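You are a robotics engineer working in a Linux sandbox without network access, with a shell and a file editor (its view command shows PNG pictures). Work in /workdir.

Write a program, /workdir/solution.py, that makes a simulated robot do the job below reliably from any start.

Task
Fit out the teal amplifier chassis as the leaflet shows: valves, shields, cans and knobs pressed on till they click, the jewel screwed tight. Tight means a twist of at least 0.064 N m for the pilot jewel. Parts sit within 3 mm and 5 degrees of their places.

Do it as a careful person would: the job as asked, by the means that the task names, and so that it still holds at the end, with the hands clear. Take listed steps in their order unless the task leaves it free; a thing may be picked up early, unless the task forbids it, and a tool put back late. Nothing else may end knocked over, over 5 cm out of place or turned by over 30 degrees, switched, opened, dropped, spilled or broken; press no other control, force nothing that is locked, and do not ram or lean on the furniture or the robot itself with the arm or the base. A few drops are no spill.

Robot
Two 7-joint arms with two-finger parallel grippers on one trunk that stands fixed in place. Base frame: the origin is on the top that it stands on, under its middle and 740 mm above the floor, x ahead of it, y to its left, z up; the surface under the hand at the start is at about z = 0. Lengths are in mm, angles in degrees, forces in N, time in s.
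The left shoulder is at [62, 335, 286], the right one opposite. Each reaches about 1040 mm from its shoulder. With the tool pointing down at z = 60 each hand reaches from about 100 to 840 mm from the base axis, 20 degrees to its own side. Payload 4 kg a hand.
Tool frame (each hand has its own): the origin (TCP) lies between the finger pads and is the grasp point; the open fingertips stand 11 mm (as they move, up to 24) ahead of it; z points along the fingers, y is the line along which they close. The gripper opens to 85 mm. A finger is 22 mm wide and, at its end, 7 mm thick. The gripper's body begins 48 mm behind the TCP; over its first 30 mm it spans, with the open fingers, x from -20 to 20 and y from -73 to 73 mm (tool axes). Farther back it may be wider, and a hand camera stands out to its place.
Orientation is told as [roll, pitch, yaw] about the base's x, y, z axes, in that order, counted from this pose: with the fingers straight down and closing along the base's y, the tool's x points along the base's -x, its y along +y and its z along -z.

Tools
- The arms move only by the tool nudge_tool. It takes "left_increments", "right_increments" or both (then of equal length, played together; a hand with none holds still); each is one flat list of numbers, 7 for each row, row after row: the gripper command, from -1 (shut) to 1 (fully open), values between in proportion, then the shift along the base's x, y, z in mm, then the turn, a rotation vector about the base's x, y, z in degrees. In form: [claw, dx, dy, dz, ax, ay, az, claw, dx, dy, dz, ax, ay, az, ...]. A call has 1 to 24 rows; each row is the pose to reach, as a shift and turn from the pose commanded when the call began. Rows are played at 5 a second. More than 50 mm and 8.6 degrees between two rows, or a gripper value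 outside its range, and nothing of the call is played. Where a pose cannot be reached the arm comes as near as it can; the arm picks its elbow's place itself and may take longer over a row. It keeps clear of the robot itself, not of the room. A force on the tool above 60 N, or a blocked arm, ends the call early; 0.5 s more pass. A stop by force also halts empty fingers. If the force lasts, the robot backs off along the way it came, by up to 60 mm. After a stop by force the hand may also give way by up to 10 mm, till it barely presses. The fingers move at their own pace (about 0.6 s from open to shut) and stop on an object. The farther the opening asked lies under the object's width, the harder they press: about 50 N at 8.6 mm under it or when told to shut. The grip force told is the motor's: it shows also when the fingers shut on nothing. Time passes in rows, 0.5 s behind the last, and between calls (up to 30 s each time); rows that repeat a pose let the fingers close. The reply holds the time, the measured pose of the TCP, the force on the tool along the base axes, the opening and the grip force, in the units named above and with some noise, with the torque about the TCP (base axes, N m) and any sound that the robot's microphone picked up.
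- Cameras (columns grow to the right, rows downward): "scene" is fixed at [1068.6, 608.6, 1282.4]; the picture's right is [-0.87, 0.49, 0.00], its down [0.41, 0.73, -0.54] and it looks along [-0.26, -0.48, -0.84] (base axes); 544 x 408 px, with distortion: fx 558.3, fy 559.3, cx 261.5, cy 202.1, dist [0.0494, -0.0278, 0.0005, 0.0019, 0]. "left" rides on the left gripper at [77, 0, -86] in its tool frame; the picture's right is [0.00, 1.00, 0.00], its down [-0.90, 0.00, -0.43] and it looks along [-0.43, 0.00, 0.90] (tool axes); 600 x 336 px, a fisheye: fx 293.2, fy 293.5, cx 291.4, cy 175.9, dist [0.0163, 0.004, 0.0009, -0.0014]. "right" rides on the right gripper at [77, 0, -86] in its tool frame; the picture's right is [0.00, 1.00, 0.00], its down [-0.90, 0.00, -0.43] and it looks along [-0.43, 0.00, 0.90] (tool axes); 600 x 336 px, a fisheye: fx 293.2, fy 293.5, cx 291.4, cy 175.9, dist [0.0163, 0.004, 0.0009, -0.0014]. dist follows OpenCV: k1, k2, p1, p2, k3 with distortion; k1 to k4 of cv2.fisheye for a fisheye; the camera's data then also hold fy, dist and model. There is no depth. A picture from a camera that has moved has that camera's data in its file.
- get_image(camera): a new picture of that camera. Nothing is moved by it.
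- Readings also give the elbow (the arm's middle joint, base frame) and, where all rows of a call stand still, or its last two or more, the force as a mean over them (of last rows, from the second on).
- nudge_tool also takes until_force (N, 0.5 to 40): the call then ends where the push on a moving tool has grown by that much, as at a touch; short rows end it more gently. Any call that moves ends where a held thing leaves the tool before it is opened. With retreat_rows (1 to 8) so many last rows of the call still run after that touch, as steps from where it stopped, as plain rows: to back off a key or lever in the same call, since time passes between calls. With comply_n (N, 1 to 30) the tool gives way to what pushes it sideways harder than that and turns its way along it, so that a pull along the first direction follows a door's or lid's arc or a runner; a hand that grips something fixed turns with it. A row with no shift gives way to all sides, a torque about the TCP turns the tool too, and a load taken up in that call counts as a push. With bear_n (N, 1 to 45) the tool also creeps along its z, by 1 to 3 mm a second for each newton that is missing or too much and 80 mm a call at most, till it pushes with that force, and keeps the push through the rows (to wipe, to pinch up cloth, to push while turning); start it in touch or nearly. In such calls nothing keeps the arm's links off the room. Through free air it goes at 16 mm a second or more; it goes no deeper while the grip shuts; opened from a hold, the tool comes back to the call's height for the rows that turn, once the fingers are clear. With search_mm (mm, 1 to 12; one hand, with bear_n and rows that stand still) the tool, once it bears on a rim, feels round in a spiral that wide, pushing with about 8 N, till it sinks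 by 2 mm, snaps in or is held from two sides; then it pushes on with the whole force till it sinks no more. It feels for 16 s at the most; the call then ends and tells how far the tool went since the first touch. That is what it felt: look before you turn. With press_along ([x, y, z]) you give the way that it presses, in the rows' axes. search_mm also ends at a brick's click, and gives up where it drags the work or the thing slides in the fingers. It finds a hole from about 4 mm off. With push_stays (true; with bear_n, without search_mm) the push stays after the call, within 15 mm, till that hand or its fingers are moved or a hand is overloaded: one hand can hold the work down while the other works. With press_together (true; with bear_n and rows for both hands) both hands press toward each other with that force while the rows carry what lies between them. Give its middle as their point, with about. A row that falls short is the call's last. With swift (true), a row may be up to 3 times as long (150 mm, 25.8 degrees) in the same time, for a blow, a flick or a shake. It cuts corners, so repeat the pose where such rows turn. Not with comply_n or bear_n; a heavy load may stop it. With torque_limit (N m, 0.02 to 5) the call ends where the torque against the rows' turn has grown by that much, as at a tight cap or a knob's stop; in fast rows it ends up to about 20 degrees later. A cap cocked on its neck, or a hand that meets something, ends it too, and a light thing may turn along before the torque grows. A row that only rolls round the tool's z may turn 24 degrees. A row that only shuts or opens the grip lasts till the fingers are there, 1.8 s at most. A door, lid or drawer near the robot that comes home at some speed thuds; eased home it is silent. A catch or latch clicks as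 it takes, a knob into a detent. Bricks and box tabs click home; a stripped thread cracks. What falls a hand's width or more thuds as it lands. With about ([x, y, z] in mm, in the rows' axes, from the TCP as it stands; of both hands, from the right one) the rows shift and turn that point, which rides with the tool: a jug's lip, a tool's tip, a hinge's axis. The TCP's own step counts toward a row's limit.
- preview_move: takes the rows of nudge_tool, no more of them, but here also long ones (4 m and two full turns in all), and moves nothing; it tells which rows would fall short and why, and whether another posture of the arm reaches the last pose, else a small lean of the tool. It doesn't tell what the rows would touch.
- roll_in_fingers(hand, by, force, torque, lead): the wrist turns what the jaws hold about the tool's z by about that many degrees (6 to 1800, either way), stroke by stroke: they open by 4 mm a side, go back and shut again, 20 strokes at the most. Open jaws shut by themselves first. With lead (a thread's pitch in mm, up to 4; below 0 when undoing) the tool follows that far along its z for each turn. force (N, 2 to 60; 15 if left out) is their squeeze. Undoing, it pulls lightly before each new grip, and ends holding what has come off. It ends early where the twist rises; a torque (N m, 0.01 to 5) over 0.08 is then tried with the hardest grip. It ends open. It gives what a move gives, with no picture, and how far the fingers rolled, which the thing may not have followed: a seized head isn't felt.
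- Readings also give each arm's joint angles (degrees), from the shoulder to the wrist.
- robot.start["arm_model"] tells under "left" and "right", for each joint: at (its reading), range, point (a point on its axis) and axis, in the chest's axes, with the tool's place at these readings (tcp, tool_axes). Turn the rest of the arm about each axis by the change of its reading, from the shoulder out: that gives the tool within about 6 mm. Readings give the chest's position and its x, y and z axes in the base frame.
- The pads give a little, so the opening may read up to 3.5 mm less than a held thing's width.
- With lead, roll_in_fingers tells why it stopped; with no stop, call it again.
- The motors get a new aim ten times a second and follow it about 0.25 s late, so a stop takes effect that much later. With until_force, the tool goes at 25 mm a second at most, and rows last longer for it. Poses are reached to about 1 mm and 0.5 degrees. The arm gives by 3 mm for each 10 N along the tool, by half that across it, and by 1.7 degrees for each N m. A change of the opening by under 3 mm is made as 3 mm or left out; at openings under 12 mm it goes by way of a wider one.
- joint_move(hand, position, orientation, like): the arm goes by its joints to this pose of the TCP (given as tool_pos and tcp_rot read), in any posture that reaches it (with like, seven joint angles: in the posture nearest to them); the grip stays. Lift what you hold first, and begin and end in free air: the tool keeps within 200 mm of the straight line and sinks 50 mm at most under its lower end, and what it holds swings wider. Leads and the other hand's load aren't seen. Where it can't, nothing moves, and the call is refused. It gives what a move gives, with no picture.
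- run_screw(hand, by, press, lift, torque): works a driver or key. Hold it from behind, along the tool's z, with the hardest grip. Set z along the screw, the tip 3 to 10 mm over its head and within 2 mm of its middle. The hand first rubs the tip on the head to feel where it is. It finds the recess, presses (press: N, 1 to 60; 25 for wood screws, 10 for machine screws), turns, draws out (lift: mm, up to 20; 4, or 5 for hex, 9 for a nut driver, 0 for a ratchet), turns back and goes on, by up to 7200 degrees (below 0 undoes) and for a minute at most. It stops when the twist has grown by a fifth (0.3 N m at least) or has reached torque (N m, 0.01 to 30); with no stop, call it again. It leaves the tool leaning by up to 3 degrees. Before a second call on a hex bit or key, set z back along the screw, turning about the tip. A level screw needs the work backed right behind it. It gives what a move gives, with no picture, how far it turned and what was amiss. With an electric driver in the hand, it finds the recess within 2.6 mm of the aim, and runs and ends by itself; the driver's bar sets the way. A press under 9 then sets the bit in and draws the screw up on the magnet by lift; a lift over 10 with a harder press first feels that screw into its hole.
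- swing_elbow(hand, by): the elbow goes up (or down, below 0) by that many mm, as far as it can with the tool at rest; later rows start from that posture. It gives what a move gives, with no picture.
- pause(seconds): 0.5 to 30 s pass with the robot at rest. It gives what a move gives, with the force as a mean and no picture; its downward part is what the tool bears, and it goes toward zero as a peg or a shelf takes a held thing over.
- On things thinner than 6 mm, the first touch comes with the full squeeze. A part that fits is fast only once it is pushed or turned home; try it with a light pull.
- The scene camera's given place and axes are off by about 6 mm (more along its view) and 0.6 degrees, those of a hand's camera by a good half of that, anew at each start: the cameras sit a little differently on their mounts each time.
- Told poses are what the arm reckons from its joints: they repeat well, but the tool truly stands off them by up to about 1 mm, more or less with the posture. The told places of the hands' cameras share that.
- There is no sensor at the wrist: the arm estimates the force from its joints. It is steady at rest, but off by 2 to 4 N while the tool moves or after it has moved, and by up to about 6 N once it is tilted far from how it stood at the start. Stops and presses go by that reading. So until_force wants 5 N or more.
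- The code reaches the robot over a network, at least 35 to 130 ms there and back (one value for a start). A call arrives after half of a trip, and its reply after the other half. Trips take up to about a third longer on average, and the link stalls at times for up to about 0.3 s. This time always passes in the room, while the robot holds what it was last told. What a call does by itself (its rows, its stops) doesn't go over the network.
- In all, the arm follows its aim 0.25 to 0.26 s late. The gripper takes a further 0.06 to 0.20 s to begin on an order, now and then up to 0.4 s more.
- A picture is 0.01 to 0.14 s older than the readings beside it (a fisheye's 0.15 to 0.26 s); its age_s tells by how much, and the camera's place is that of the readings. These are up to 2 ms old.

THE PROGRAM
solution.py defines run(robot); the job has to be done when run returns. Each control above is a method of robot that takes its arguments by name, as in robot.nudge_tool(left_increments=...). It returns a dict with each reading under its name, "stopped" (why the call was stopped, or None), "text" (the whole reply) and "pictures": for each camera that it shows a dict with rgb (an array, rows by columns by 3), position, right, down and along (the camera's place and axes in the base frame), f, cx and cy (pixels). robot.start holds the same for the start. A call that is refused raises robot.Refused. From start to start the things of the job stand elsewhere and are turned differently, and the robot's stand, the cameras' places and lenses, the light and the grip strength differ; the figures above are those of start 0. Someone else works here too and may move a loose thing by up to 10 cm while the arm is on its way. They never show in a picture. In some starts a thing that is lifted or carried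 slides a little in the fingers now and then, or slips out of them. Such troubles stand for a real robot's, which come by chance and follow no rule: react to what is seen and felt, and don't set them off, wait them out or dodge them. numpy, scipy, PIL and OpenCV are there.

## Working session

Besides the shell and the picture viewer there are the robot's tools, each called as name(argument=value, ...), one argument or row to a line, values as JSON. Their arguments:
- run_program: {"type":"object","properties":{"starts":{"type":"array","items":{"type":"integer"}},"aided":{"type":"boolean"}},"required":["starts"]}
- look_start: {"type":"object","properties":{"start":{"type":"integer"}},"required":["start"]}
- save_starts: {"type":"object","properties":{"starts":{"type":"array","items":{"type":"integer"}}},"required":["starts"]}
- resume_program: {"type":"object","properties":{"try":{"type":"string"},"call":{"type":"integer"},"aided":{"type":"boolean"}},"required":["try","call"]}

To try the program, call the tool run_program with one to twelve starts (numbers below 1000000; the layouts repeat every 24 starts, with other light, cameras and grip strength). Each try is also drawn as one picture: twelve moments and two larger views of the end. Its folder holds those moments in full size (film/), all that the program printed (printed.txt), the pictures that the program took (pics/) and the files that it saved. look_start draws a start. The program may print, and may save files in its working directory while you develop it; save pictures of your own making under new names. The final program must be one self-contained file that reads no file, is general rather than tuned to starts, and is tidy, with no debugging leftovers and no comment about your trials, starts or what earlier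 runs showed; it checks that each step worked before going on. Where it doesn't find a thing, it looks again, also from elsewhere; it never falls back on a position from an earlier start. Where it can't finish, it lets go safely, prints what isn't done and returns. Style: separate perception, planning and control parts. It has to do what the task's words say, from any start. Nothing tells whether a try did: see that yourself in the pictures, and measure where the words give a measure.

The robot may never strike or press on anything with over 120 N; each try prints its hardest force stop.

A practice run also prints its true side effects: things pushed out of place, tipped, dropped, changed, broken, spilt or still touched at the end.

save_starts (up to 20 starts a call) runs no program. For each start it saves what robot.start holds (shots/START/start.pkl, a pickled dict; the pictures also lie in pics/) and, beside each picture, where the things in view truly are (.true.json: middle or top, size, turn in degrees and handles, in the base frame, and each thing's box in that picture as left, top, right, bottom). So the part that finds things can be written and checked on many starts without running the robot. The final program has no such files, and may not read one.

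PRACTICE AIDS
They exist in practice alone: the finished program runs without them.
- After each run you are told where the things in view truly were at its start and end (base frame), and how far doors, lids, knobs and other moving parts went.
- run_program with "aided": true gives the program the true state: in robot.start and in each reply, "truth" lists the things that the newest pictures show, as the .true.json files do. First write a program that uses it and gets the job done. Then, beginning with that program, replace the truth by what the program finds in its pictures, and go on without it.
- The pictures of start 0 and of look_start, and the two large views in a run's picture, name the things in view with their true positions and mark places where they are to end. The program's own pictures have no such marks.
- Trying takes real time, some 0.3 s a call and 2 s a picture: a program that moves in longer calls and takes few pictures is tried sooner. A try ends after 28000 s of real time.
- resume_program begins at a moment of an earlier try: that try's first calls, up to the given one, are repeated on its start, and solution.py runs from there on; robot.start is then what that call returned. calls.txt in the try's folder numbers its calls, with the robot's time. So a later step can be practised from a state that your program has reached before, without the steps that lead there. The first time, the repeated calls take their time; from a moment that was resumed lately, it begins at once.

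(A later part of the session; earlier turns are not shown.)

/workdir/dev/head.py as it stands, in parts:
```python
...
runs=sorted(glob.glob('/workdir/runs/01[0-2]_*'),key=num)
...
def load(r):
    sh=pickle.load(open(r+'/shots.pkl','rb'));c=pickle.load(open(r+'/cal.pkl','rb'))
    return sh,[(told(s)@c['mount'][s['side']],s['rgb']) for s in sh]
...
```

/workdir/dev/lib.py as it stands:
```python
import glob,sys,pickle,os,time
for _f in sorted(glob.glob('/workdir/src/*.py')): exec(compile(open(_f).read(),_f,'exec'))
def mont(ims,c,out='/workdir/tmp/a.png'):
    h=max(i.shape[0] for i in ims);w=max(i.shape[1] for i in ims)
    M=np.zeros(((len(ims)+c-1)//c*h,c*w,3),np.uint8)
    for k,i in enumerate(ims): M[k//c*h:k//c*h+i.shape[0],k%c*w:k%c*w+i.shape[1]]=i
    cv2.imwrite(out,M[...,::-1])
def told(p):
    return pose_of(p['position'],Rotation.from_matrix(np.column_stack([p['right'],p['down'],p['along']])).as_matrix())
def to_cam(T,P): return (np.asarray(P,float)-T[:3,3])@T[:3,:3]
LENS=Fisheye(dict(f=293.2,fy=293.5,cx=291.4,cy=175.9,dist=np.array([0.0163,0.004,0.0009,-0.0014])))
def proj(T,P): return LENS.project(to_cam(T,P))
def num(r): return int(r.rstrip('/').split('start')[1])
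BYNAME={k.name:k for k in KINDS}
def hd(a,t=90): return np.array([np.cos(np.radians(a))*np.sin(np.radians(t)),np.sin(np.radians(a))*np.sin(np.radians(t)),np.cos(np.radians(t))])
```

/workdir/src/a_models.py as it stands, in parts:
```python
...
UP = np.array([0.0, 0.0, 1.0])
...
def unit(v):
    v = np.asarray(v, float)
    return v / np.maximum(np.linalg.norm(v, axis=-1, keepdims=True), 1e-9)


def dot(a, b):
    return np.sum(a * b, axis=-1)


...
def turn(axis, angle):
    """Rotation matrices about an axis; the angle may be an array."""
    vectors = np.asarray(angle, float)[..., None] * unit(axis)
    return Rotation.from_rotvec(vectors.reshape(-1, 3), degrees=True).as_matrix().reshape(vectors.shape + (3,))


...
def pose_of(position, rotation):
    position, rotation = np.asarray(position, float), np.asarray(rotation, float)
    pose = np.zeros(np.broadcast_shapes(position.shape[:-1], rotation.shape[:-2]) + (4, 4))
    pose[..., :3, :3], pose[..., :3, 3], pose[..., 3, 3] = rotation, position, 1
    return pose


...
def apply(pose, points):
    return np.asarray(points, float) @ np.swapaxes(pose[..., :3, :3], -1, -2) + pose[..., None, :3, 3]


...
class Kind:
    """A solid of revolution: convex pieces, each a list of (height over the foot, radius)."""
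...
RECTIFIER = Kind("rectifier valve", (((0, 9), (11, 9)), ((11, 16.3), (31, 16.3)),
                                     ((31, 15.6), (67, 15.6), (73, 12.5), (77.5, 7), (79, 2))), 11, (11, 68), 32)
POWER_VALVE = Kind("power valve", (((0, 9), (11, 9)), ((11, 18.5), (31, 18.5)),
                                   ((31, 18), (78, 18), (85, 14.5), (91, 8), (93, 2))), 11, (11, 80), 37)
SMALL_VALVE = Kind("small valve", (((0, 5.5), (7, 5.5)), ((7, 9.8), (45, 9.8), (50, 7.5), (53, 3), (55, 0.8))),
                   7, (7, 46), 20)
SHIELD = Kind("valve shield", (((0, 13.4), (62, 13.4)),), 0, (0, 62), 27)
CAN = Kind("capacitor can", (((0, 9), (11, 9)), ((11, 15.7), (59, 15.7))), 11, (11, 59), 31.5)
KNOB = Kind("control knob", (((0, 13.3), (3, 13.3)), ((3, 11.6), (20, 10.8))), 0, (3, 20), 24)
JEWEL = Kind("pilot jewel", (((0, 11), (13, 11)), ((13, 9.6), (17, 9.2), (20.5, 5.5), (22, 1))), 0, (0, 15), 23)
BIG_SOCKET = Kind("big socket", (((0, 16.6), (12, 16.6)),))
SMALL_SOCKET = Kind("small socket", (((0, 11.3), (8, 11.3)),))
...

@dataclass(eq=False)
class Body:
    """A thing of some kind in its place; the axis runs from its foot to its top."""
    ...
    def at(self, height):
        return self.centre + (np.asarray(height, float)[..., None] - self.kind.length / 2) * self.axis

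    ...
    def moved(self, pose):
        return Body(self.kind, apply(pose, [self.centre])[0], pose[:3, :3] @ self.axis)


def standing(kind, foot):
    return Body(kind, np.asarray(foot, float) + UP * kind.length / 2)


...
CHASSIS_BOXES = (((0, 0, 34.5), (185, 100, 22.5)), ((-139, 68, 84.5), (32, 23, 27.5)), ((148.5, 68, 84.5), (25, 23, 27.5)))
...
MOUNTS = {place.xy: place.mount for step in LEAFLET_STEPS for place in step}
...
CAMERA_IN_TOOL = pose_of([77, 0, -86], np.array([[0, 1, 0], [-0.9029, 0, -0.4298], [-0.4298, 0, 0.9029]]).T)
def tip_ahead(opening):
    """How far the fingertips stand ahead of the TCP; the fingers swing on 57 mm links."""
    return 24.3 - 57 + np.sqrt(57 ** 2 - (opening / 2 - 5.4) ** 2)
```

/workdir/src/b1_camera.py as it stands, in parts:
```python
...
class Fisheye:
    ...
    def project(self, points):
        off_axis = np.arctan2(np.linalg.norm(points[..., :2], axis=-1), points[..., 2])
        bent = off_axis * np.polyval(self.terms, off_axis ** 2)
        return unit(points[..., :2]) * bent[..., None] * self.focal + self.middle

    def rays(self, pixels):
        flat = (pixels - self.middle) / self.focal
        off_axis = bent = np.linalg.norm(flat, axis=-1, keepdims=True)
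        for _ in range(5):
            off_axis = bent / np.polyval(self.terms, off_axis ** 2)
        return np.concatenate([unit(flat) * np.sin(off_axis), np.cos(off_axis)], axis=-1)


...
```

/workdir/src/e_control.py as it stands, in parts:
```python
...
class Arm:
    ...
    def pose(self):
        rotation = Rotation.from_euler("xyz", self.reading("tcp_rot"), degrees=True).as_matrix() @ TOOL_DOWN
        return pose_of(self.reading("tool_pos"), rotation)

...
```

```bash
cd /workdir && python3 - <<'E'
s=open('src/a_models.py').read()
a=s.index('BIG_SOCKET = Kind');b=s.index('@dataclass(eq=False)')
s=s[:a]+'''BIG_SOCKET = Kind("big socket", (((0, 16.6),),))
SMALL_SOCKET = Kind("small socket", (((0, 11.3),),))
SHAFT = Kind("shaft", (((0, 6), (3, 6)), ((3, 3), (15, 3))))
STUD = Kind("stud", (((0, 10), (3, 10)), ((3, 4.5), (11, 4.5))))
BIG_RING = Kind("big holder ring", (((0, 19), (12, 19)),))
SMALL_RING = Kind("small holder ring", (((0, 15.5), (8, 15.5)),))
LEAD_PLUG = Kind("test lead's plug", (((0, 2.5), (15, 5.5)), ((15, 7.3), (49, 7.3)), ((49, 3.2), (79, 3.2))))
PART_KINDS = (RECTIFIER, POWER_VALVE, SMALL_VALVE, SHIELD, CAN, KNOB, JEWEL)
KINDS = PART_KINDS + (BIG_SOCKET, SMALL_SOCKET, SHAFT, STUD, BIG_RING, SMALL_RING, LEAD_PLUG)
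MOUNT_FOOT = {BIG_SOCKET: 69.0, SMALL_SOCKET: 65.0, SHAFT: 57.0, STUD: 57.0}


'''+s[b:]
open('src/a_models.py','w').write(s)
E
cat > dev/label.py <<'E'
"""renders id maps for pictures from a scene of Bodies"""
from lib import *
RAYS=LENS.rays(np.stack(np.meshgrid(np.arange(600.),np.arange(336.)),-1))
LEAF,CLOTH=len(KINDS)+1,len(KINDS)+2
CLOTHP=pickle.load(open('/workdir/tmp/cloth.pkl','rb'))
SOCKET_WALL={BIG_SOCKET:Kind('w',(((0,16.5),(11.9,16.5)),)),SMALL_SOCKET:Kind('w',(((0,11.2),(7.9,11.2)),))}
def cast(body,d):
    """depth of rays d from the origin on a body given in the camera frame"""
    a=body.axis;o=-body.at(0);oh=o@a;dh=d@a;op=o-oh*a;dp=d-dh[:,None]*a
    A0=dot(dp,dp);B0=dp@op;C0=op@op;best=np.full(len(d),np.inf)
    with np.errstate(all='ignore'):
        for piece in body.kind.pieces:
            for h,r in(piece[0],piece[-1]):
                t=(h-oh)/dh;ok=(t>0)&(A0*t*t+2*B0*t+C0<r*r);best=np.where(ok&(t<best),t,best)
            for (h0,r0),(h1,r1) in zip(piece,piece[1:]):
                k=(r1-r0)/(h1-h0);R=r0+k*(oh-h0);A=A0-(k*dh)**2;B=B0-R*k*dh;C=C0-R*R;s=np.sqrt(B*B-A*C)
                for t in((-B-s)/A,(-B+s)/A):
                    h=oh+t*dh;ok=(t>0)&(h>=h0)&(h<=h1);best=np.where(ok&(t<best),t,best)
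    return best
def cast_box(pose,half,d):
    o=-pose[:3,3]@pose[:3,:3];e=(d@pose[:3,:3]).astype('f4')
    with np.errstate(all='ignore'):
        a=(np.float32(-np.array(half)-o))/e;b=np.float32(np.array(half)-o)/e
    lo=np.minimum(a,b).max(-1);hi=np.maximum(a,b).min(-1);return np.where((lo<hi)&(lo>0),lo,np.inf)
def fixed_bodies(chassis,mat):
    B=[standing(m,[*xy,MOUNT_FOOT[m]]).moved(chassis) for xy,m in MOUNTS.items()]
    for x in(-115,-40):
        for y in(-335,-260,260,335): B.append(standing(BIG_RING if y<0 or (x,y)==(-115,260) else SMALL_RING,[mat[0]+x,mat[1]+y,12]))
    for x,ys in((481,(474,446,409,381)),(821,(480,452)),(820,(-432,-460))):
        B+=[Body(LEAD_PLUG,np.array([x-39.5+mat[0]-640,y+mat[1]-10,7.3]),np.array([1.,0,0])) for y in ys]
    return B
def local_frame(d):
    return Rotation.from_rotvec(unit(np.cross(UP,d))*np.arccos(d[2])).as_matrix()
def render(T,rgb,bodies,chassis,mat,leaf,fingers,unsure=()):
    inv=np.linalg.inv(T);ids=np.zeros((336,600),'u1');depth=np.full((336,600),np.inf)
    for m,h in list(CHASSIS_BOXES[:1])+[(m,(h[0],11,h[2])) for m,h in CHASSIS_BOXES[1:]]+[((m[0],m[1],m[2]-1),(h[0]-5,21,h[2]-5)) for m,h in CHASSIS_BOXES[1:]]:
        depth=np.minimum(depth,cast_box(inv@chassis@pose_of(m,np.eye(3)),h,RAYS))
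    depth=np.minimum(depth,cast_box(inv@pose_of([*mat,5.5],np.eye(3)),(158,379,6),RAYS))
    table=[[0]*8,[LEAF]+[0]*7,[CLOTH]+[0]*7]
    L=inv@pose_of([leaf[0],leaf[1],0],turn(UP,leaf[2])@turn([0,1,0],-28))@pose_of([0,0,148.5],np.eye(3))
    t=cast_box(L,(.5,211,148.5),RAYS);m=t<depth;depth[m]=t[m];ids[m]=1
    q=to_cam(T,CLOTHP+[mat[0]-640,mat[1]-10,0]);q=q[unit(q)[:,2]>.2]
    if len(q)>50:
        hull=np.zeros((336,600),'u1');cv2.fillConvexPoly(hull,cv2.convexHull(LENS.project(q).astype('i4')),1)
        dc=np.linalg.norm(q,axis=1).min()+30;k=int(293*22/dc)*2+1;K=cv2.getStructuringElement(2,(k,k))
        f=cv2.blur(rgb,(3,3)).astype('f4')+4;o=cv2.morphologyEx(((f[...,0]>1.7*f[...,1])&(f[...,0]>2.1*f[...,2])).astype('u1'),cv2.MORPH_CLOSE,np.ones((5,5)))
        big=cv2.dilate(hull,K)>0;m=big&((cv2.erode(hull,K)>0)|(o>0))&(dc<depth)
        ids[big&(ids==0)&((f.mean(-1)<45)|(cv2.dilate(m.astype('u1'),np.ones((5,5)))>0)|(hull>0))]=255;ids[m]=2;depth[m&(hull>0)]=dc+40
    walls=[Body(SOCKET_WALL[b.kind],b.centre-UP*(SOCKET_WALL[b.kind].length/2+.1)) for b in bodies if b.kind in SOCKET_WALL]
    for b0 in walls+list(bodies):
        b=b0.moved(inv);dist=np.linalg.norm(b.centre);d=b.centre/dist;R=np.hypot(b.kind.length/2,b.kind.radius)
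        if d[2]<.1 or dist<R: continue
        c=LENS.project(b.centre);w=np.arcsin(R/dist)*293*1.35+2
        x0,x1,y0,y1=int(max(c[0]-w,0)),int(min(c[0]+w+1,600)),int(max(c[1]-w,0)),int(min(c[1]+w+1,336))
        if x0>=x1 or y0>=y1: continue
        t=cast(b,RAYS[y0:y1,x0:x1].reshape(-1,3)).reshape(y1-y0,x1-x0);m=t<depth[y0:y1,x0:x1]
        if not m.any(): continue
        depth[y0:y1,x0:x1][m]=t[m]
        if b.kind.name=='w': ids[y0:y1,x0:x1][m]=0;continue
        if b0 in unsure: continue
        ids[y0:y1,x0:x1][m]=len(table);table.append([KINDS.index(b.kind)+1,*c,*(b.axis@local_frame(d)),dist,m.sum()])
    for b in unsure:
        q=to_cam(T,b.centre)
        if unit(q)[2]>.1: cv2.circle(ids,tuple(LENS.project(q).astype(int).tolist()),int(293*(np.hypot(b.kind.length/2,b.kind.radius)+5)/np.linalg.norm(q)),255,-1)
    ids[fingers]=255
    return ids,np.array(table,'f4')
PAL=np.array([[0,0,0],[255,0,0],[255,0,255],[0,255,255],[255,255,255],[0,80,255],[255,255,0],[255,120,120],[0,255,0],[150,255,0],[255,160,0],[200,0,255],[0,200,120],[120,120,255],[255,0,120],[120,200,255],[255,200,200]],'u1')
def show(rgb,ids,table,s=1):
    im=cv2.resize(rgb,None,fx=s,fy=s,interpolation=cv2.INTER_CUBIC);I=cv2.resize(ids,None,fx=s,fy=s,interpolation=cv2.INTER_NEAREST_EXACT)
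    e=(I!=cv2.erode(I,np.ones((3,3))))&(I>0);cls=np.zeros(256,int);cls[:len(table)]=table[:,0]
    im[e]=np.where((I[e]==255)[:,None],128,PAL[cls[I[e]]]);return im
E
cat >> src/b1_camera.py <<'E'


def finger_mask(lens, mount, opening, shape):
    """The pixels that the hand's own fingers may cover."""
    tip, half = tip_ahead(opening), opening / 2
    blocks = ([(x, half + y, tip - back) for x in (-12, 12) for y, back in ((-0.5, -1), (8, -1), (15, 7), (-0.5, 39), (15, 39))],
              [(x, half + y, tip - back) for x in (-15, 15) for y, back in ((-1, 36), (16, 32), (30, 42), (32, 56), (0, 56))],
              [(x, y, z) for x in (-20, 20) for y, z in ((half - 1, tip - 38), (half + 12, tip - 38), (4, -70), (30, -70))],
              [(x, y, z) for x in (-12, 12) for y, z in ((half + 28, tip - 42), (half, tip - 50), (30, -80),
                                                         (62 + opening / 7, -62 - opening / 5))])
    mask = np.zeros(shape, np.uint8)
    for block in blocks:
        for side in (1, -1):
            corners = apply(np.linalg.inv(CAMERA_IN_TOOL @ mount), np.array(block) * [1, side, 1])
            cv2.fillConvexPoly(mask, cv2.convexHull(np.round(lens.project(corners)).astype(np.int32)), 1)
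    return cv2.dilate(mask, np.ones((5, 5))) > 0
E
cat > dev/scene0.py <<'E'
"""first scenes per layout from truth + eye -> tmp/scenes.pkl {layout: [(kind name, centre, axis, sure)]}"""
from lib import *
parts=pickle.load(open('tmp/lab0.pkl','rb'));jew=pickle.load(open('tmp/jewel0.pkl','rb'))
flip='8.2 1.3 3.4 6.4 8.3 8.4 9.3 10.5 11.5 12.4 12.5 13.4 14.3 14.4 15.4 16.3 16.4 16.5 17.4 18.3 18.5 19.5 21.3 22.4 22.5'.split()
knob={'0.11':-88,'0.14':91,'2.11':-82,'4.11':3,'4.14':90,'8.12':-90,'9.11':176,'10.12':180,'10.14':121,'12.12':90,'14.11':-146,'14.12':0,'15.14':90,'17.12':-92,'18.12':0,'21.12':0,'22.14':90}
unsure='0.4 6.3 8.5 13.4 22.3 19.9 22.9 20.0'.split()
S={n:[] for n in range(24)}
for p in parts:
    k=f"{p['run']}.{p['i']}";h=p['head']+180*(k in flip)
    if k in knob: h=knob[k]
    elif p['tilt']>30:
        d=(h-p['yaw'])%180-90
        if abs(p['tilt']-90)<=1 and abs(d)<25 or abs(d)<6: h-=d
    S[p['run']].append((p['kind'],p['c'],hd(h,p['tilt']),k not in unsure))
for n,c in jew.items():
    if n==12: S[n].append((JEWEL.name,np.array([c[0]+7,c[1],11]),hd(180),True))
    else: S[n].append((JEWEL.name,np.array([c[0],c[1],23 if c[2]>21 else 11]),UP,True))
pickle.dump(S,open('tmp/scenes.pkl','wb'))
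E
cat > dev/mkdata.py <<'E'
"""labelled pictures of collection runs -> data/<run>.pkl"""
from label import *
shift=pickle.load(open('/workdir/tmp/matshift.pkl','rb'));leaf=pickle.load(open('/workdir/tmp/leaflet.pkl','rb'))
def pack(rgb,ids,table):
    return (cv2.imencode('.jpg',rgb[...,::-1],[cv2.IMWRITE_JPEG_QUALITY,97,cv2.IMWRITE_JPEG_SAMPLING_FACTOR,cv2.IMWRITE_JPEG_SAMPLING_FACTOR_444])[1],cv2.imencode('.png',ids)[1],table)
def unpack(s): return cv2.imdecode(s[0],1)[...,::-1],cv2.imdecode(s[1],0),s[2]
if __name__=='__main__':
    S=pickle.load(open('/workdir/tmp/scenes.pkl','rb'));os.makedirs('/workdir/data',exist_ok=True)
    for r in sys.argv[1:]:
        n=num(r)%24;sh=pickle.load(open(r+'/shots.pkl','rb'));c=pickle.load(open(r+'/cal.pkl','rb'));mat=np.add((640,10),shift[n])
        B=[Body(BYNAME[k],np.array(p,float),a) for k,p,a,_ in S[n]];un=[b for b,s in zip(B,S[n]) if not s[3]];B+=fixed_bodies(c['chassis'],mat);out=[]
        for i,s in enumerate(sh):
            M=c['mount'][s['side']];T=c['poses'][i] if 'poses' in c else told(s)@M
            out.append(pack(s['rgb'],*render(T,s['rgb'],B,c['chassis'],mat,leaf[n],finger_mask(LENS,M,s['width'],(336,600)),un)))
        pickle.dump(out,open(f'/workdir/data/{os.path.basename(r)}.pkl','wb'))
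E
python3 dev/scene0.py && time python3 dev/mkdata.py runs/011_start7 && python3 - <<'E'
import sys;sys.path.insert(0,'/workdir/dev')
from mkdata import *
D=pickle.load(open('data/011_start7.pkl','rb'))
mont([show(*unpack(D[i]),s=1.5) for i in(0,2,10,22,30,36)],2)
E
```

```text
real	0m8.279s
user	0m7.635s
sys	0m0.764s
```

View /workdir/tmp/a.png

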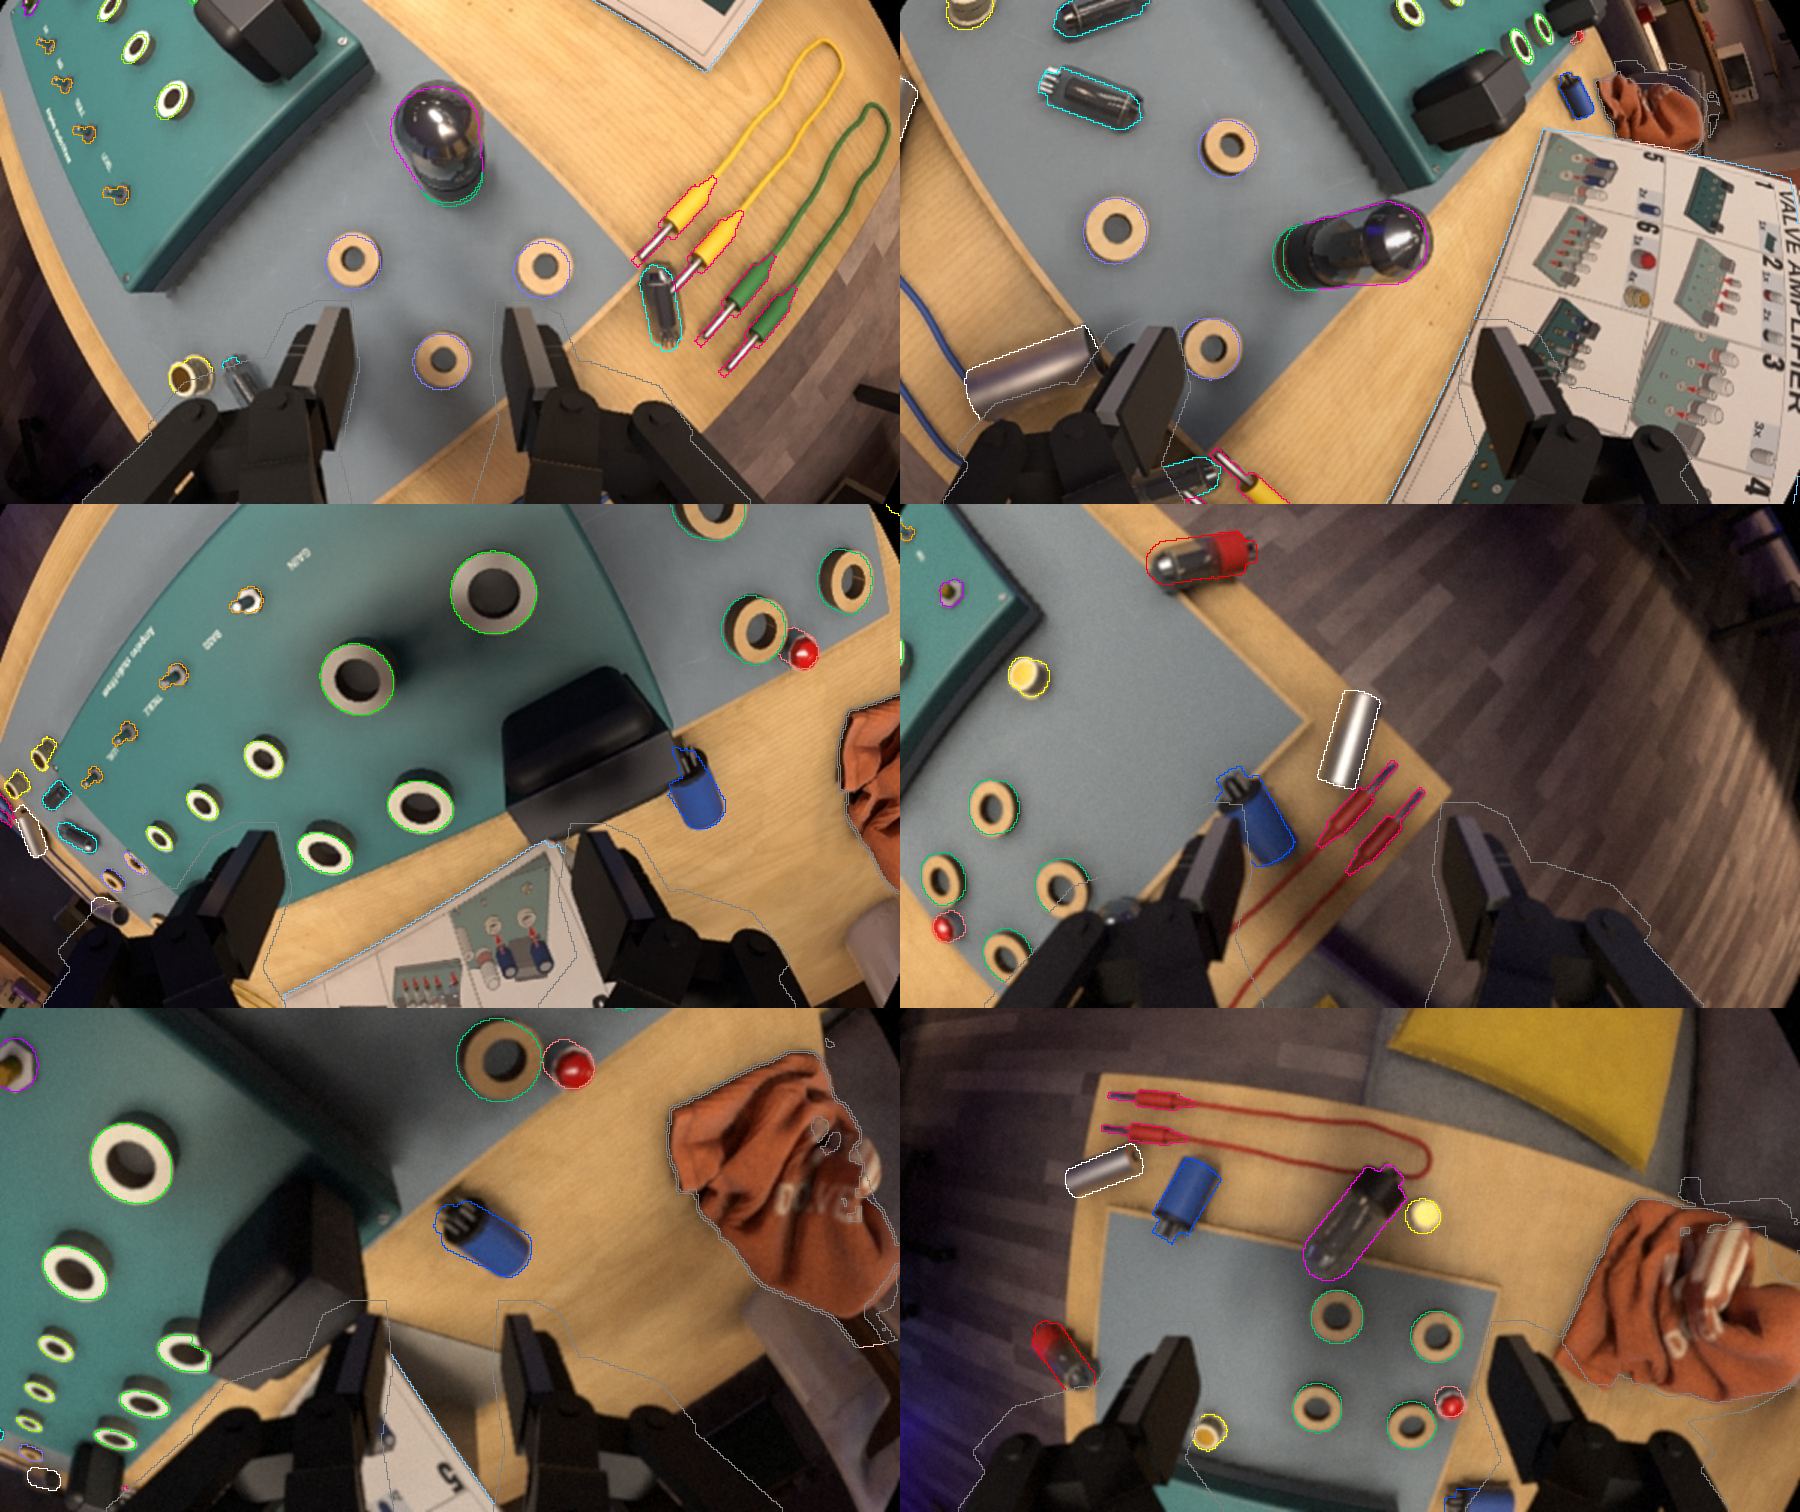

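```bash
cd /workdir
(OPENBLAS_NUM_THREADS=1 python3 dev/mkdata.py runs/010_* runs/011_* > tmp/mk1.log 2>&1 &) ; cat > dev/net.py <<'E'
"""p4-equivariant U-net with hand-written backward pass (one crop at a time, padded flat layout)"""
import os;os.environ['OPENBLAS_NUM_THREADS']='1'
import numpy as np,ctypes,glob,cv2
cv2.setNumThreads(0)
_l=ctypes.CDLL(glob.glob(os.path.dirname(np.__file__)+'/../numpy.libs/libscipy_openblas*')[0])
_g=_l.scipy_cblas_sgemm64_;_I=ctypes.c_int64;_P=ctypes.c_void_p;_F=ctypes.c_float
_g.argtypes=[ctypes.c_int]*3+[_I]*3+[_F,_P,_I,_P,_I,_F,_P,_I];_g.restype=None
def conv(x,w,y,beta):
    """y[interior] = conv3x3(x) (+y); x,y padded (H+2,W+2,C) with one spare row; borders of y get garbage"""
    H,W,C=x.shape;O=w.shape[-1];n=(H-3)*W-2;px,pw,py=x.ctypes.data,w.ctypes.data,y.ctypes.data
    m=(n+2)//3;B=max(8,min(m,900000//(3*C*O)))
    for s in range(0,m,B):
        k=min(B,m-s)
        for ph in range(3):
            for r in range(3): _g(101,111,111,k,O,3*C,1.,px+4*C*(r*W+ph+3*s),3*C,pw+4*r*3*C*O,O,1. if r or beta else 0.,py+4*O*(W+1+ph+3*s),3*O)
def wgrad(x,dy,dw):
    H,W,C=x.shape;O=dw.shape[-1];n=(H-3)*W-2;px,pw,py=x.ctypes.data,dw.ctypes.data,dy.ctypes.data
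    m=(n+2)//3;B=max(8,min(m,900000//(3*C*O)))
    for s in range(0,m,B):
        k=min(B,m-s)
        for ph in range(3):
            for r in range(3): _g(101,112,111,3*C,O,k,1.,px+4*C*(r*W+ph+3*s),3*C,py+4*O*(W+1+ph+3*s),3*O,1.,pw+4*r*3*C*O,O)
if __name__=='__main__':
    import time
    for S,C,O in((80,32,32),(40,32,64),(40,64,64),(20,96,96),(10,96,96)):
        x=np.random.randn(S+3,S+2,C).astype('f4');w=np.random.randn(3,3,C,O).astype('f4');y=np.zeros((S+3,S+2,O),'f4');dw=w*0
        for f,a in((conv,(x,w,y,0)),(wgrad,(x,y,dw))):
            t=time.time()
            for _ in range(50): f(*a)
            t=(time.time()-t)/50;print(S,C,O,f.__name__,round(t*1e3,2),'ms',round(18*S*S*C*O/t/1e9),'GF')
E
python3 dev/net.py
```

```text
80 32 32 conv 0.87 ms 135 GF
80 32 32 wgrad 0.89 ms 132 GF
40 32 64 conv 0.48 ms 122 GF
40 32 64 wgrad 0.52 ms 112 GF
40 64 64 conv 0.97 ms 121 GF
40 64 64 wgrad 1.08 ms 109 GF
20 96 96 conv 0.53 ms 126 GF
20 96 96 wgrad 0.51 ms 130 GF
10 96 96 conv 0.15 ms 108 GF
10 96 96 wgrad 0.16 ms 102 GF
```

```bash
cd /workdir && python3 - <<'E'
s=open('dev/net.py').read()
s=s[:s.index("if __name__")]
s+='''
NCLS=17
OPS=(('r',8),('d',12),('r',12),('d',16),('r',16),('d',20),('r',20),('r',20),('u',16),('r',16),('u',12),('r',12),('u',8),('r',8),('r',8))
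def expand(w):
    """free [k,k,I,G,O] -> [k,k,I*G,O*4]"""
    return np.stack([np.rot90(np.roll(w,r,3),r) for r in range(4)],-1).reshape(w.shape[0],w.shape[1],-1,w.shape[-1]*4)
def shapes():
    S=[(4,4,3,1,8)];c=8
    for op,o in OPS: S.append((3,3,c,4,o));c=o
    return S+[(1,1,c,4,NCLS+3)]
# head: fields 0..NCLS-1 logits, NCLS axis z, NCLS+1 offset vector, NCLS+2 axis vector
HEAD=np.zeros((NCLS+3,4,NCLS+5),'f4')
for i in range(NCLS+1): HEAD[i,:,i]=.25
for j in range(2): HEAD[NCLS+1+j,:,NCLS+1+2*j]=[.5,0,-.5,0];HEAD[NCLS+1+j,:,NCLS+2+2*j]=[0,-.5,0,.5]
HEAD=HEAD.reshape(-1,NCLS+5)
IDX=[expand(np.arange(np.prod(s)).reshape(s)) for s in shapes()]
def init(seed=0):
    rng=np.random.default_rng(seed);W=[]
    for s,op in zip(shapes(),'s'+''.join(o for o,_ in OPS)+'h'):
        W.append((rng.normal(size=s)*np.sqrt(2/np.prod(s[:4]))*{'r':.4,'u':.6,'h':.3}.get(op,1)).astype('f4'))
    return W,[np.zeros(s[-1],'f4') for s in shapes()]
class Net:
    def __init__(s,W,B):
        s.W=[np.ascontiguousarray(w.ravel()[i]) for w,i in zip(W,IDX)];s.B=[np.repeat(b,4) for b in B]
        s.WT=[np.ascontiguousarray(w[::-1,::-1].transpose(0,1,3,2)) for w in s.W];s.H=s.W[-1][0,0]@HEAD;s.hb=s.B[-1]@HEAD
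    def grads(s): return [np.zeros_like(w) for w in s.W],[np.zeros_like(b) for b in s.B]
    def forward(s,im,keep=None):
        h,w=im.shape[0]//2,im.shape[1]//2;p=np.pad(im,((1,1),(1,1),(0,0)))
        col=np.lib.stride_tricks.as_strided(p,(h,w,4,12),(2*p.strides[0],2*p.strides[1],p.strides[0],4)).reshape(-1,48)
        x=(col@s.W[0].reshape(48,-1)+s.B[0]).reshape(h,w,-1);skips=[];tape=[]
        for k,(op,_) in enumerate(OPS,1):
            if op=='d':
                skips.append(x);r=np.maximum(x,0);r=r[::2]+r[1::2];a=np.zeros((r.shape[0]+3,r.shape[1]//2+2,r.shape[2]),'f4');a[1:-2,1:-1]=(r[:,::2]+r[:,1::2])*.25
            else:
                a=np.zeros((x.shape[0]+3,x.shape[1]+2,x.shape[2]),'f4');np.maximum(x,0,out=a[1:-2,1:-1])
            y=np.empty(a.shape[:2]+s.B[k].shape,'f4');conv(a,s.W[k],y,0);y=y[1:-2,1:-1]+s.B[k];tape.append((x,a))
            if op=='r': y+=x;x=y
            elif op=='d': x=y
            else:
                sk=skips.pop();x=(sk.reshape(y.shape[0],2,y.shape[1],2,-1)+y[:,None,:,None]).reshape(sk.shape)
        r=np.maximum(x,0).reshape(h*w,-1)
        if keep is not None: keep[:]=[col,tape,r]
        return (r@s.H+s.hb).reshape(h,w,-1)
    def backward(s,keep,do,G):
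        col,tape,r=keep;GW,GB=G;h,w=do.shape[:2];do=do.reshape(h*w,-1)
        GW[-1][0,0]+=(r.T@do)@HEAD.T;GB[-1]+=(np.ones(len(do),'f4')@do)@HEAD.T;g=((do@s.H.T)*(r>0)).reshape(h,w,-1);skips=[]
        for k in range(len(OPS),0,-1):
            op=OPS[k-1][0];x,a=tape[k-1];dy=np.zeros(a.shape[:2]+s.B[k].shape,'f4')
            if op=='u':
                skips.append(g);t=g[::2]+g[1::2];dy[1:-2,1:-1]=t[:,::2]+t[:,1::2]
            else: dy[1:-2,1:-1]=g
            wgrad(a,dy,GW[k]);f=dy.reshape(-1,dy.shape[2]);GB[k]+=np.ones(len(f),'f4')@f
            da=np.empty_like(a);conv(dy,s.WT[k],da,0);da=da[1:-2,1:-1]
            if op=='r': g=g+da*(x>0)
            elif op=='u': g=da*(x>0)
            else:
                g=((x>0).reshape(da.shape[0],2,da.shape[1],2,-1)*(da*.25)[:,None,:,None]).reshape(x.shape)+skips.pop()
        g=g.reshape(h*w,-1);GW[0]+=(col.T@g).reshape(GW[0].shape);GB[0]+=np.ones(len(g),'f4')@g
def prep(rgb): return (np.sqrt(rgb.astype('f4')/255)-.6)*4
if __name__=='__main__':
    W,B=init();print(sum(w.size for w in W));B=[b+.1 for b in B];n=Net(W,B);im=np.random.randn(32,48,3).astype('f4')
    o=n.forward(im);o2=np.rot90(n.forward(np.ascontiguousarray(np.rot90(im))),-1)
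    print(abs(o[...,:18]-o2[...,:18]).max(),'vec',o[5,5,18:20],o2[5,5,18:20])
    keep=[];d=np.random.randn(*o.shape).astype('f4');n.forward(im,keep);G=n.grads();n.backward(keep,d,G)
    for k in(0,2,6,9,15,16):
        e=np.random.randn(*W[k].shape).astype('f4')*1e-4;f=lambda s:(Net(W[:k]+[W[k]+s*e]+W[k+1:],B).forward(im)*d).sum(dtype='f8')
        print(k,(f(1)-f(-1))/2,(G[0][k]*e.ravel()[IDX[k]]).sum())
'''
open('dev/net.py','w').write(s)
E
python3 dev/net.py; OPENBLAS_NUM_THREADS=1 python3 dev/mkdata.py runs/012_*; cat tmp/mk1.log; ls data | wc -l; du -sh data
```

```text
109312
5.662441e-07 vec [0.02838179 0.36947662] [ 0.36947656 -0.02838157]
0 -0.0007517361775626341 -0.00069172797
2 -0.028836962412356115 -0.028778931
6 -0.0054757513315735196 -0.005462753
9 0.009476388352595677 0.0098943785
15 0.002497847926633767 0.0017759898
16 0.08339431819183574 0.08339508
24
92M	data
```

```bash
cd /workdir && cat > dev/train.py <<'E'
"""train.py out.pkl steps [init.pkl] [lr] [threads] [qat]"""
from net import *
import pickle,sys,time,threading
N=160;BATCH=16
def load(pattern='/workdir/data/*.pkl',skip=()):
    D=[];A=[];Wt=[]
    for f in sorted(glob.glob(pattern)):
        if any(f.endswith(s) for s in skip): continue
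        for s in pickle.load(open(f,'rb')):
            t=s[2];ids=cv2.imdecode(s[1],0);cnt=np.bincount(ids.ravel(),minlength=256)
            for j in range(3,len(t)):
                k=int(t[j,0]);d=t[j,6]
                if d>520 or cnt[j]<40 or not(0<t[j,1]<600 and 0<t[j,2]<336): continue
                w=(1.5,1.2,1.2,1.5,.8,1,2.5,.15,.25,.25,.6,.08,.1,.08)[k-1]*min(1,(260/d)**2)
                if t.shape[1]>8: w*=t[j,8]
                A.append((len(D),j));Wt.append(w)
            D.append(s)
    return D,A,np.cumsum(Wt)/np.sum(Wt)
def sample(data,rng):
    D,A,cum=data;i,j=A[min(np.searchsorted(cum,rng.random()),len(A)-1)];jp,pn,t=D[i][:3];rgb=cv2.imdecode(jp,cv2.IMREAD_COLOR_RGB);ids=cv2.imdecode(pn,0)
    c=t[j,1:3]+0;s=min(np.exp(rng.uniform(np.log(.9),np.log(1.95)))*t[j,6]/293,rng.uniform(1.2,1.5))
    if rng.random()<.15: c=rng.uniform([30,30],[570,300]);s=rng.uniform(.7,1.4)
    c=c+rng.uniform(-42,42,2)/s;c=np.clip(c,[40/s,40/s],[600-40/s,336-40/s])
    a=rng.uniform(0,2*np.pi) if rng.random()<.7 else rng.integers(4)*np.pi/2
    R=np.array([[np.cos(a),-np.sin(a)],[np.sin(a),np.cos(a)]])@np.diag([1,rng.choice([-1,1])])
    M=np.column_stack([R*s,(N-1)/2-s*R@c])
    if s<.8: rgb=cv2.GaussianBlur(rgb,(0,0),.35/s)
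    im=cv2.warpAffine(rgb,M,(N,N),flags=cv2.INTER_LINEAR).astype('f4')/255
    I=cv2.warpAffine(ids,M,(N,N),flags=cv2.INTER_NEAREST,borderValue=255)
    if rng.random()<.25: im=cv2.GaussianBlur(im,(0,0),rng.uniform(.4,1.1))
    g=im.mean(-1,keepdims=True);im=np.maximum(g+(im-g)*np.float32(rng.uniform(.8,1.2)),0)
    im=im**np.float32(np.exp(rng.normal(0,.12)))*np.exp(rng.normal(0,.2)+rng.normal(0,.06,3)).astype('f4')
    if rng.random()<.3: im*=np.exp(cv2.resize(rng.normal(-.1,.3,(4,4)).astype('f4'),(N,N),interpolation=cv2.INTER_CUBIC))[...,None]
    if rng.random()<.3: im+=rng.standard_normal((N,N,3),'f4')*np.float32(rng.uniform(0,.02))
    im=(np.sqrt(np.clip(im,0,1))-np.float32(.6))*4
    cls=np.zeros(256,int);cls[:len(t)]=t[:,0];sub=np.stack([I[::2,::2],I[::2,1::2],I[1::2,::2],I[1::2,1::2]]).reshape(4,-1)
    valid=(sub!=255).all(0);C=cls[sub];top=sub.max(0);fg=np.flatnonzero(valid&(top>2)&((sub==top).sum(0)>=2));k=top[fg]
    px=np.column_stack([fg%(N//2),fg//(N//2)])*2+.5
    tgt=np.column_stack([t[k,5],(t[k,1:3]@M[:,:2].T+M[:,2]-px)/16,t[k,3:5]@R.T]).astype('f4')
    ppm=s*293/np.maximum(t[:,6],1);wi=np.clip(ppm/.8,0,1)**2;area=np.bincount(k,minlength=len(t))
    wr=(wi[k]*np.minimum(12/np.sqrt(area[k]),2)).astype('f4')
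    return im,C,valid,fg,tgt,wr,(cls[k]<=7)|(cls[k]==14)
def loss(o,C,valid,fg,tgt,wr,hasaxis):
    o=o.reshape(-1,o.shape[-1]);z=o[:,:NCLS]-o[:,:NCLS].max(1,keepdims=True);e=np.exp(z);S=e.sum(1,keepdims=True);p=e/S;n=np.arange(len(o))
    w=valid*np.where((C>14).any(0),np.float32(.3),np.float32(1));ce=((np.log(S[:,0])-z[n,C].mean(0))*w).sum()
    for c in C: p[n,c]-=.25
    d=np.zeros_like(o);d[:,:NCLS]=p*w[:,None];r=o[fg,NCLS:]-tgt
    no=np.sqrt((r[:,1:3]**2).sum(1)+.01);na=np.sqrt((r[:,[0,3,4]]**2).sum(1)+.25);g=np.empty_like(r)
    g[:,1:3]=r[:,1:3]/no[:,None]*.6;g[:,[0,3,4]]=r[:,[0,3,4]]*(hasaxis/na)[:,None]*.6;d[fg,NCLS:]=g*wr[:,None]
    return d/1000,np.array([ce/1000,(np.hypot(r[:,1],r[:,2])*wr).sum()*16,wr.sum(),(np.linalg.norm(r[:,[0,3,4]],axis=1)*wr*hasaxis).sum(),(wr*hasaxis).sum()])
def ns(g):
    x=g/(np.linalg.norm(g)+1e-12)
    for _ in range(5): a=x.T@x;x=3.4445*x+x@(-4.775*a+2.0315*a@a)
    return x
def steps_of(W): return [np.sqrt((w**2).mean())/(5 if 0<k<len(W)-1 else 24) for k,w in enumerate(W)]
def quant(W): return [(np.clip(np.round(w/q),-127,127)*q).astype('f4') for w,q in zip(W,steps_of(W))]
if __name__=='__main__':
    a=sys.argv+[None]*6;out,steps=a[1],int(a[2]);W,B=pickle.load(open(a[3],'rb')) if a[3] and a[3]!='-' else init();LR=float(a[4] or .015);NT=int(a[5] or 2);QAT=float(a[6] or 0)
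    data=load(skip=os.environ.get('SKIP','').split());print(len(data[0]),len(data[1]),flush=True)
    rngs=[np.random.default_rng() for _ in range(NT)];P=W+B;m=[p*0 for p in P];v=[p*0 for p in P];tot=0;t0=time.time();gn=None
    for it in range(1,steps+1):
        net=Net(quant(W) if it>steps*(1-QAT) else W,B);res=[None]*NT
        def work(q):
            G=net.grads();st=0
            for _ in range(BATCH//NT):
                s=sample(data,rngs[q]);keep=[];o=net.forward(s[0],keep);d,l=loss(o,*s[1:]);net.backward(keep,d.reshape(o.shape),G);st=st+l
            res[q]=(G,st)
        th=[threading.Thread(target=work,args=(q,)) for q in range(1,NT)];[t.start() for t in th];work(0);[t.join() for t in th]
        tot=tot+sum(r[1] for r in res);f=min(it/100,1,(1-(it-1)/steps)/.7+.01)
        G=[np.bincount(IDX[k].ravel(),sum(r[0][0][k] for r in res).ravel()).reshape(W[k].shape).astype('f4') for k in range(len(W))]+[sum(r[0][1][k] for r in res).reshape(-1,4).sum(1) for k in range(len(W))]
        n=np.sqrt(sum((g**2).sum() for g in G));gn=n if gn is None else gn;clip=np.float32(min(1,2*gn/n));gn=.98*gn+.02*min(n,2*gn)
        for k,(p,g) in enumerate(zip(P,G)):
            g=g*clip
            if 0<k<len(W)-1:
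                m[k]=.92*m[k]+g;u=ns((g+.92*m[k]).ravel()[IDX[k]].reshape(-1,p.shape[-1]*4))
                p*=np.float32(1-LR*f*.025);p-=np.float32(LR*f)*u.reshape(p.shape+(4,))[...,0]
            else:
                m[k]=.9*m[k]+.1*g;v[k]=.99*v[k]+.01*g*g;p-=(LR*f*.25*(m[k]/(1-.9**it))/(np.sqrt(v[k]/(1-.99**it))+1e-8)).astype('f4')
        if it%250==0 or it==steps or it==20:
            k=250 if it>20 else 20;print(it,int(time.time()-t0),'ce %.4f off %.2f axis %.3f'%(tot[0]/k/BATCH,tot[1]/tot[2],tot[3]/tot[4]),flush=True);tot=0
            pickle.dump((quant(W) if it==steps and QAT else W,B),open(out,'wb'))
E
mkdir -p nets; SKIP="start5.pkl start17.pkl" timeout 570 python3 dev/train.py nets/n1.pkl 2000 - 0.02
```

```text
865 12638
20 6 ce 14.5252 off 18.02 axis 1.016
250 83 ce 2.8271 off 13.25 axis 0.988
500 175 ce 1.3000 off 10.67 axis 0.959
750 268 ce 1.0453 off 10.11 axis 0.953
1000 358 ce 0.9158 off 9.43 axis 0.948
1250 439 ce 0.7995 off 8.50 axis 0.929
1500 523 ce 0.6832 off 8.00 axis 0.918
```

```bash
cd /workdir && cat > tmp/pf.py <<'E'
import sys;sys.path.insert(0,'/workdir/dev')
from train import *
data=load('/workdir/data/011_*.pkl');rng=np.random.default_rng(0);W,B=pickle.load(open('nets/n1.pkl','rb'));T=np.zeros(5);net=Net(W,B);G=net.grads()
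for _ in range(100):
    a=time.time();s=sample(data,rng);b=time.time();keep=[];o=net.forward(s[0],keep);c=time.time();d,l=loss(o,*s[1:]);e=time.time();net.backward(keep,d.reshape(o.shape),G);f=time.time();T[:4]+=np.diff([a,b,c,e,f])
print(T*10,o.dtype,d.dtype,s[0].dtype)
a=time.time();[ns(w.reshape(-1,w.shape[-1])) for w in net.W];print(time.time()-a);a=time.time();Net(W,B);print(time.time()-a)
print([round(float(np.sqrt((w**2).sum()/w.shape[-1])),2) for w in W]);print([(round(float(x.std()),1),round(float((x>0).mean()),2)) for x,a in keep[1]])
E
python3 tmp/pf.py; MALLOC_MMAP_THRESHOLD_=1000000000 MALLOC_TRIM_THRESHOLD_=1000000000 python3 tmp/pf.py | head -1; nproc; lscpu | grep -i -E "thread|core|L2|L3"
```

```text
[ 5.30075312  9.63171005  1.68006897 17.03610897  0.        ] float32 float32 float32
0.0060558319091796875
0.0009355545043945312
[1.47, 1.92, 1.91, 1.69, 1.8, 1.77, 1.85, 1.75, 1.79, 1.71, 1.81, 1.66, 1.74, 1.43, 1.41, 1.5, 0.87]
[(0.6, 0.55), (0.9, 0.42), (0.8, 0.24), (1.1, 0.21), (0.6, 0.28), (0.8, 0.18), (0.5, 0.17), (0.7, 0.12), (0.8, 0.15), (1.0, 0.19), (1.3, 0.21), (1.5, 0.24), (2.0, 0.21), (2.1, 0.38), (3.2, 0.61)]
[ 4.89382744  8.94429207  1.42742157 15.04467964  0.        ] float32 float32 float32
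2bash: lscpu: command not found
```

```bash
cd /workdir && sed -i 's/no\[:,None\]\*.6/no[:,None]*1.0/; s/(hasaxis\/na)\[:,None\]\*.6/(hasaxis\/na)[:,None]*1.5/' dev/train.py && cat > dev/tr.sh <<'E'
#!/bin/bash
export MALLOC_MMAP_THRESHOLD_=1000000000 MALLOC_TRIM_THRESHOLD_=1000000000 MALLOC_ARENA_MAX=1
cd /workdir; exec nice -n 10 python3 dev/train.py "$@" > "${1%.pkl}.log" 2>&1
E
chmod +x dev/tr.sh; SKIP="start5.pkl start17.pkl" nohup dev/tr.sh nets/n2.pkl 6000 nets/n1.pkl 0.02 >/dev/null 2>&1 &
sleep 420; cat /workdir/nets/n2.log
```

```text
865 12638
20 7 ce 0.6740 off 7.81 axis 0.899
250 86 ce 0.7195 off 8.06 axis 0.908
500 170 ce 0.8318 off 8.15 axis 0.909
750 252 ce 0.8149 off 7.99 axis 0.898
1000 338 ce 0.7923 off 7.77 axis 0.883
```

```bash
cd /workdir && cat > tmp/ev.py <<'E'
import sys;sys.path.insert(0,'/workdir/dev')
from train import *
from label import PAL,mont
np.set_printoptions(suppress=True,precision=2,linewidth=160)
data=load(sys.argv[2] if len(sys.argv)>2 else '/workdir/data/01*_start5.pkl');rng=np.random.default_rng(0);W,B=pickle.load(open(sys.argv[1],'rb'));net=Net(W,B);E=np.zeros((NCLS,7));ims=[]
for i in range(300):
    im,C,valid,fg,tgt,wr,ha=sample(data,rng);o=net.forward(im);f=o.reshape(-1,o.shape[-1]);r=f[fg,NCLS:]-tgt;c=C.max(0)[fg];p=f[:,:NCLS].argmax(1)
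    np.add.at(E,c,np.column_stack([wr,wr*np.hypot(r[:,1],r[:,2])*16,wr*abs(r[:,0]),wr*np.hypot(r[:,3],r[:,4]),wr*(p[fg]==c),wr*abs(tgt[:,0]),wr*np.hypot(tgt[:,3],tgt[:,4])]))
    if i<16:
        rgb=((im/4+.6)**2*255).astype('u1');big=lambda a:cv2.resize(a,None,fx=2,fy=2,interpolation=0)
        A=np.full((6400,3),128,'u1');A[fg]=(tgt[:,[3,4,0]]*127+128);P=(o[...,[NCLS+3,NCLS+4,NCLS]].clip(-1,1)*127+128).astype('u1')
        ims.append(np.hstack([rgb,big(PAL[p].reshape(80,80,3)),big(A.reshape(80,80,3)),big(P)]))
for k in range(1,15): print(k,int(E[k,0]),E[k,1:]/max(E[k,0],1))
mont(ims[:12],2)
E
python3 tmp/ev.py nets/n2.pkl
```

```text
1 9789 [11.68  0.64  0.64  0.73  0.51  0.81]
2 18179 [11.29  0.5   0.69  0.81  0.59  0.71]
3 13735 [7.83 0.3  0.93 0.55 0.29 0.93]
4 21200 [9.55 0.28 0.95 0.8  0.27 0.93]
5 15428 [12.14  0.4   0.69  0.82  0.36  0.91]
6 15904 [4.79 0.24 0.41 0.79 0.78 0.57]
7 5719 [4.15 0.22 0.42 0.75 0.8  0.56]
8 12679 [4.8  0.72 0.58 0.88 0.84 0.45]
9 7079 [3.46 0.83 0.54 0.65 0.84 0.48]
10 5251 [3.49 0.86 0.61 0.65 0.77 0.58]
11 2867 [4.35 0.3  0.56 0.69 0.78 0.54]
12 26507 [6.19 0.31 0.58 0.71 0.81 0.54]
13 14153 [4.18 0.22 0.6  0.7  0.77 0.57]
14 12670 [12.83  0.34  0.74  0.57  0.33  0.92]
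```

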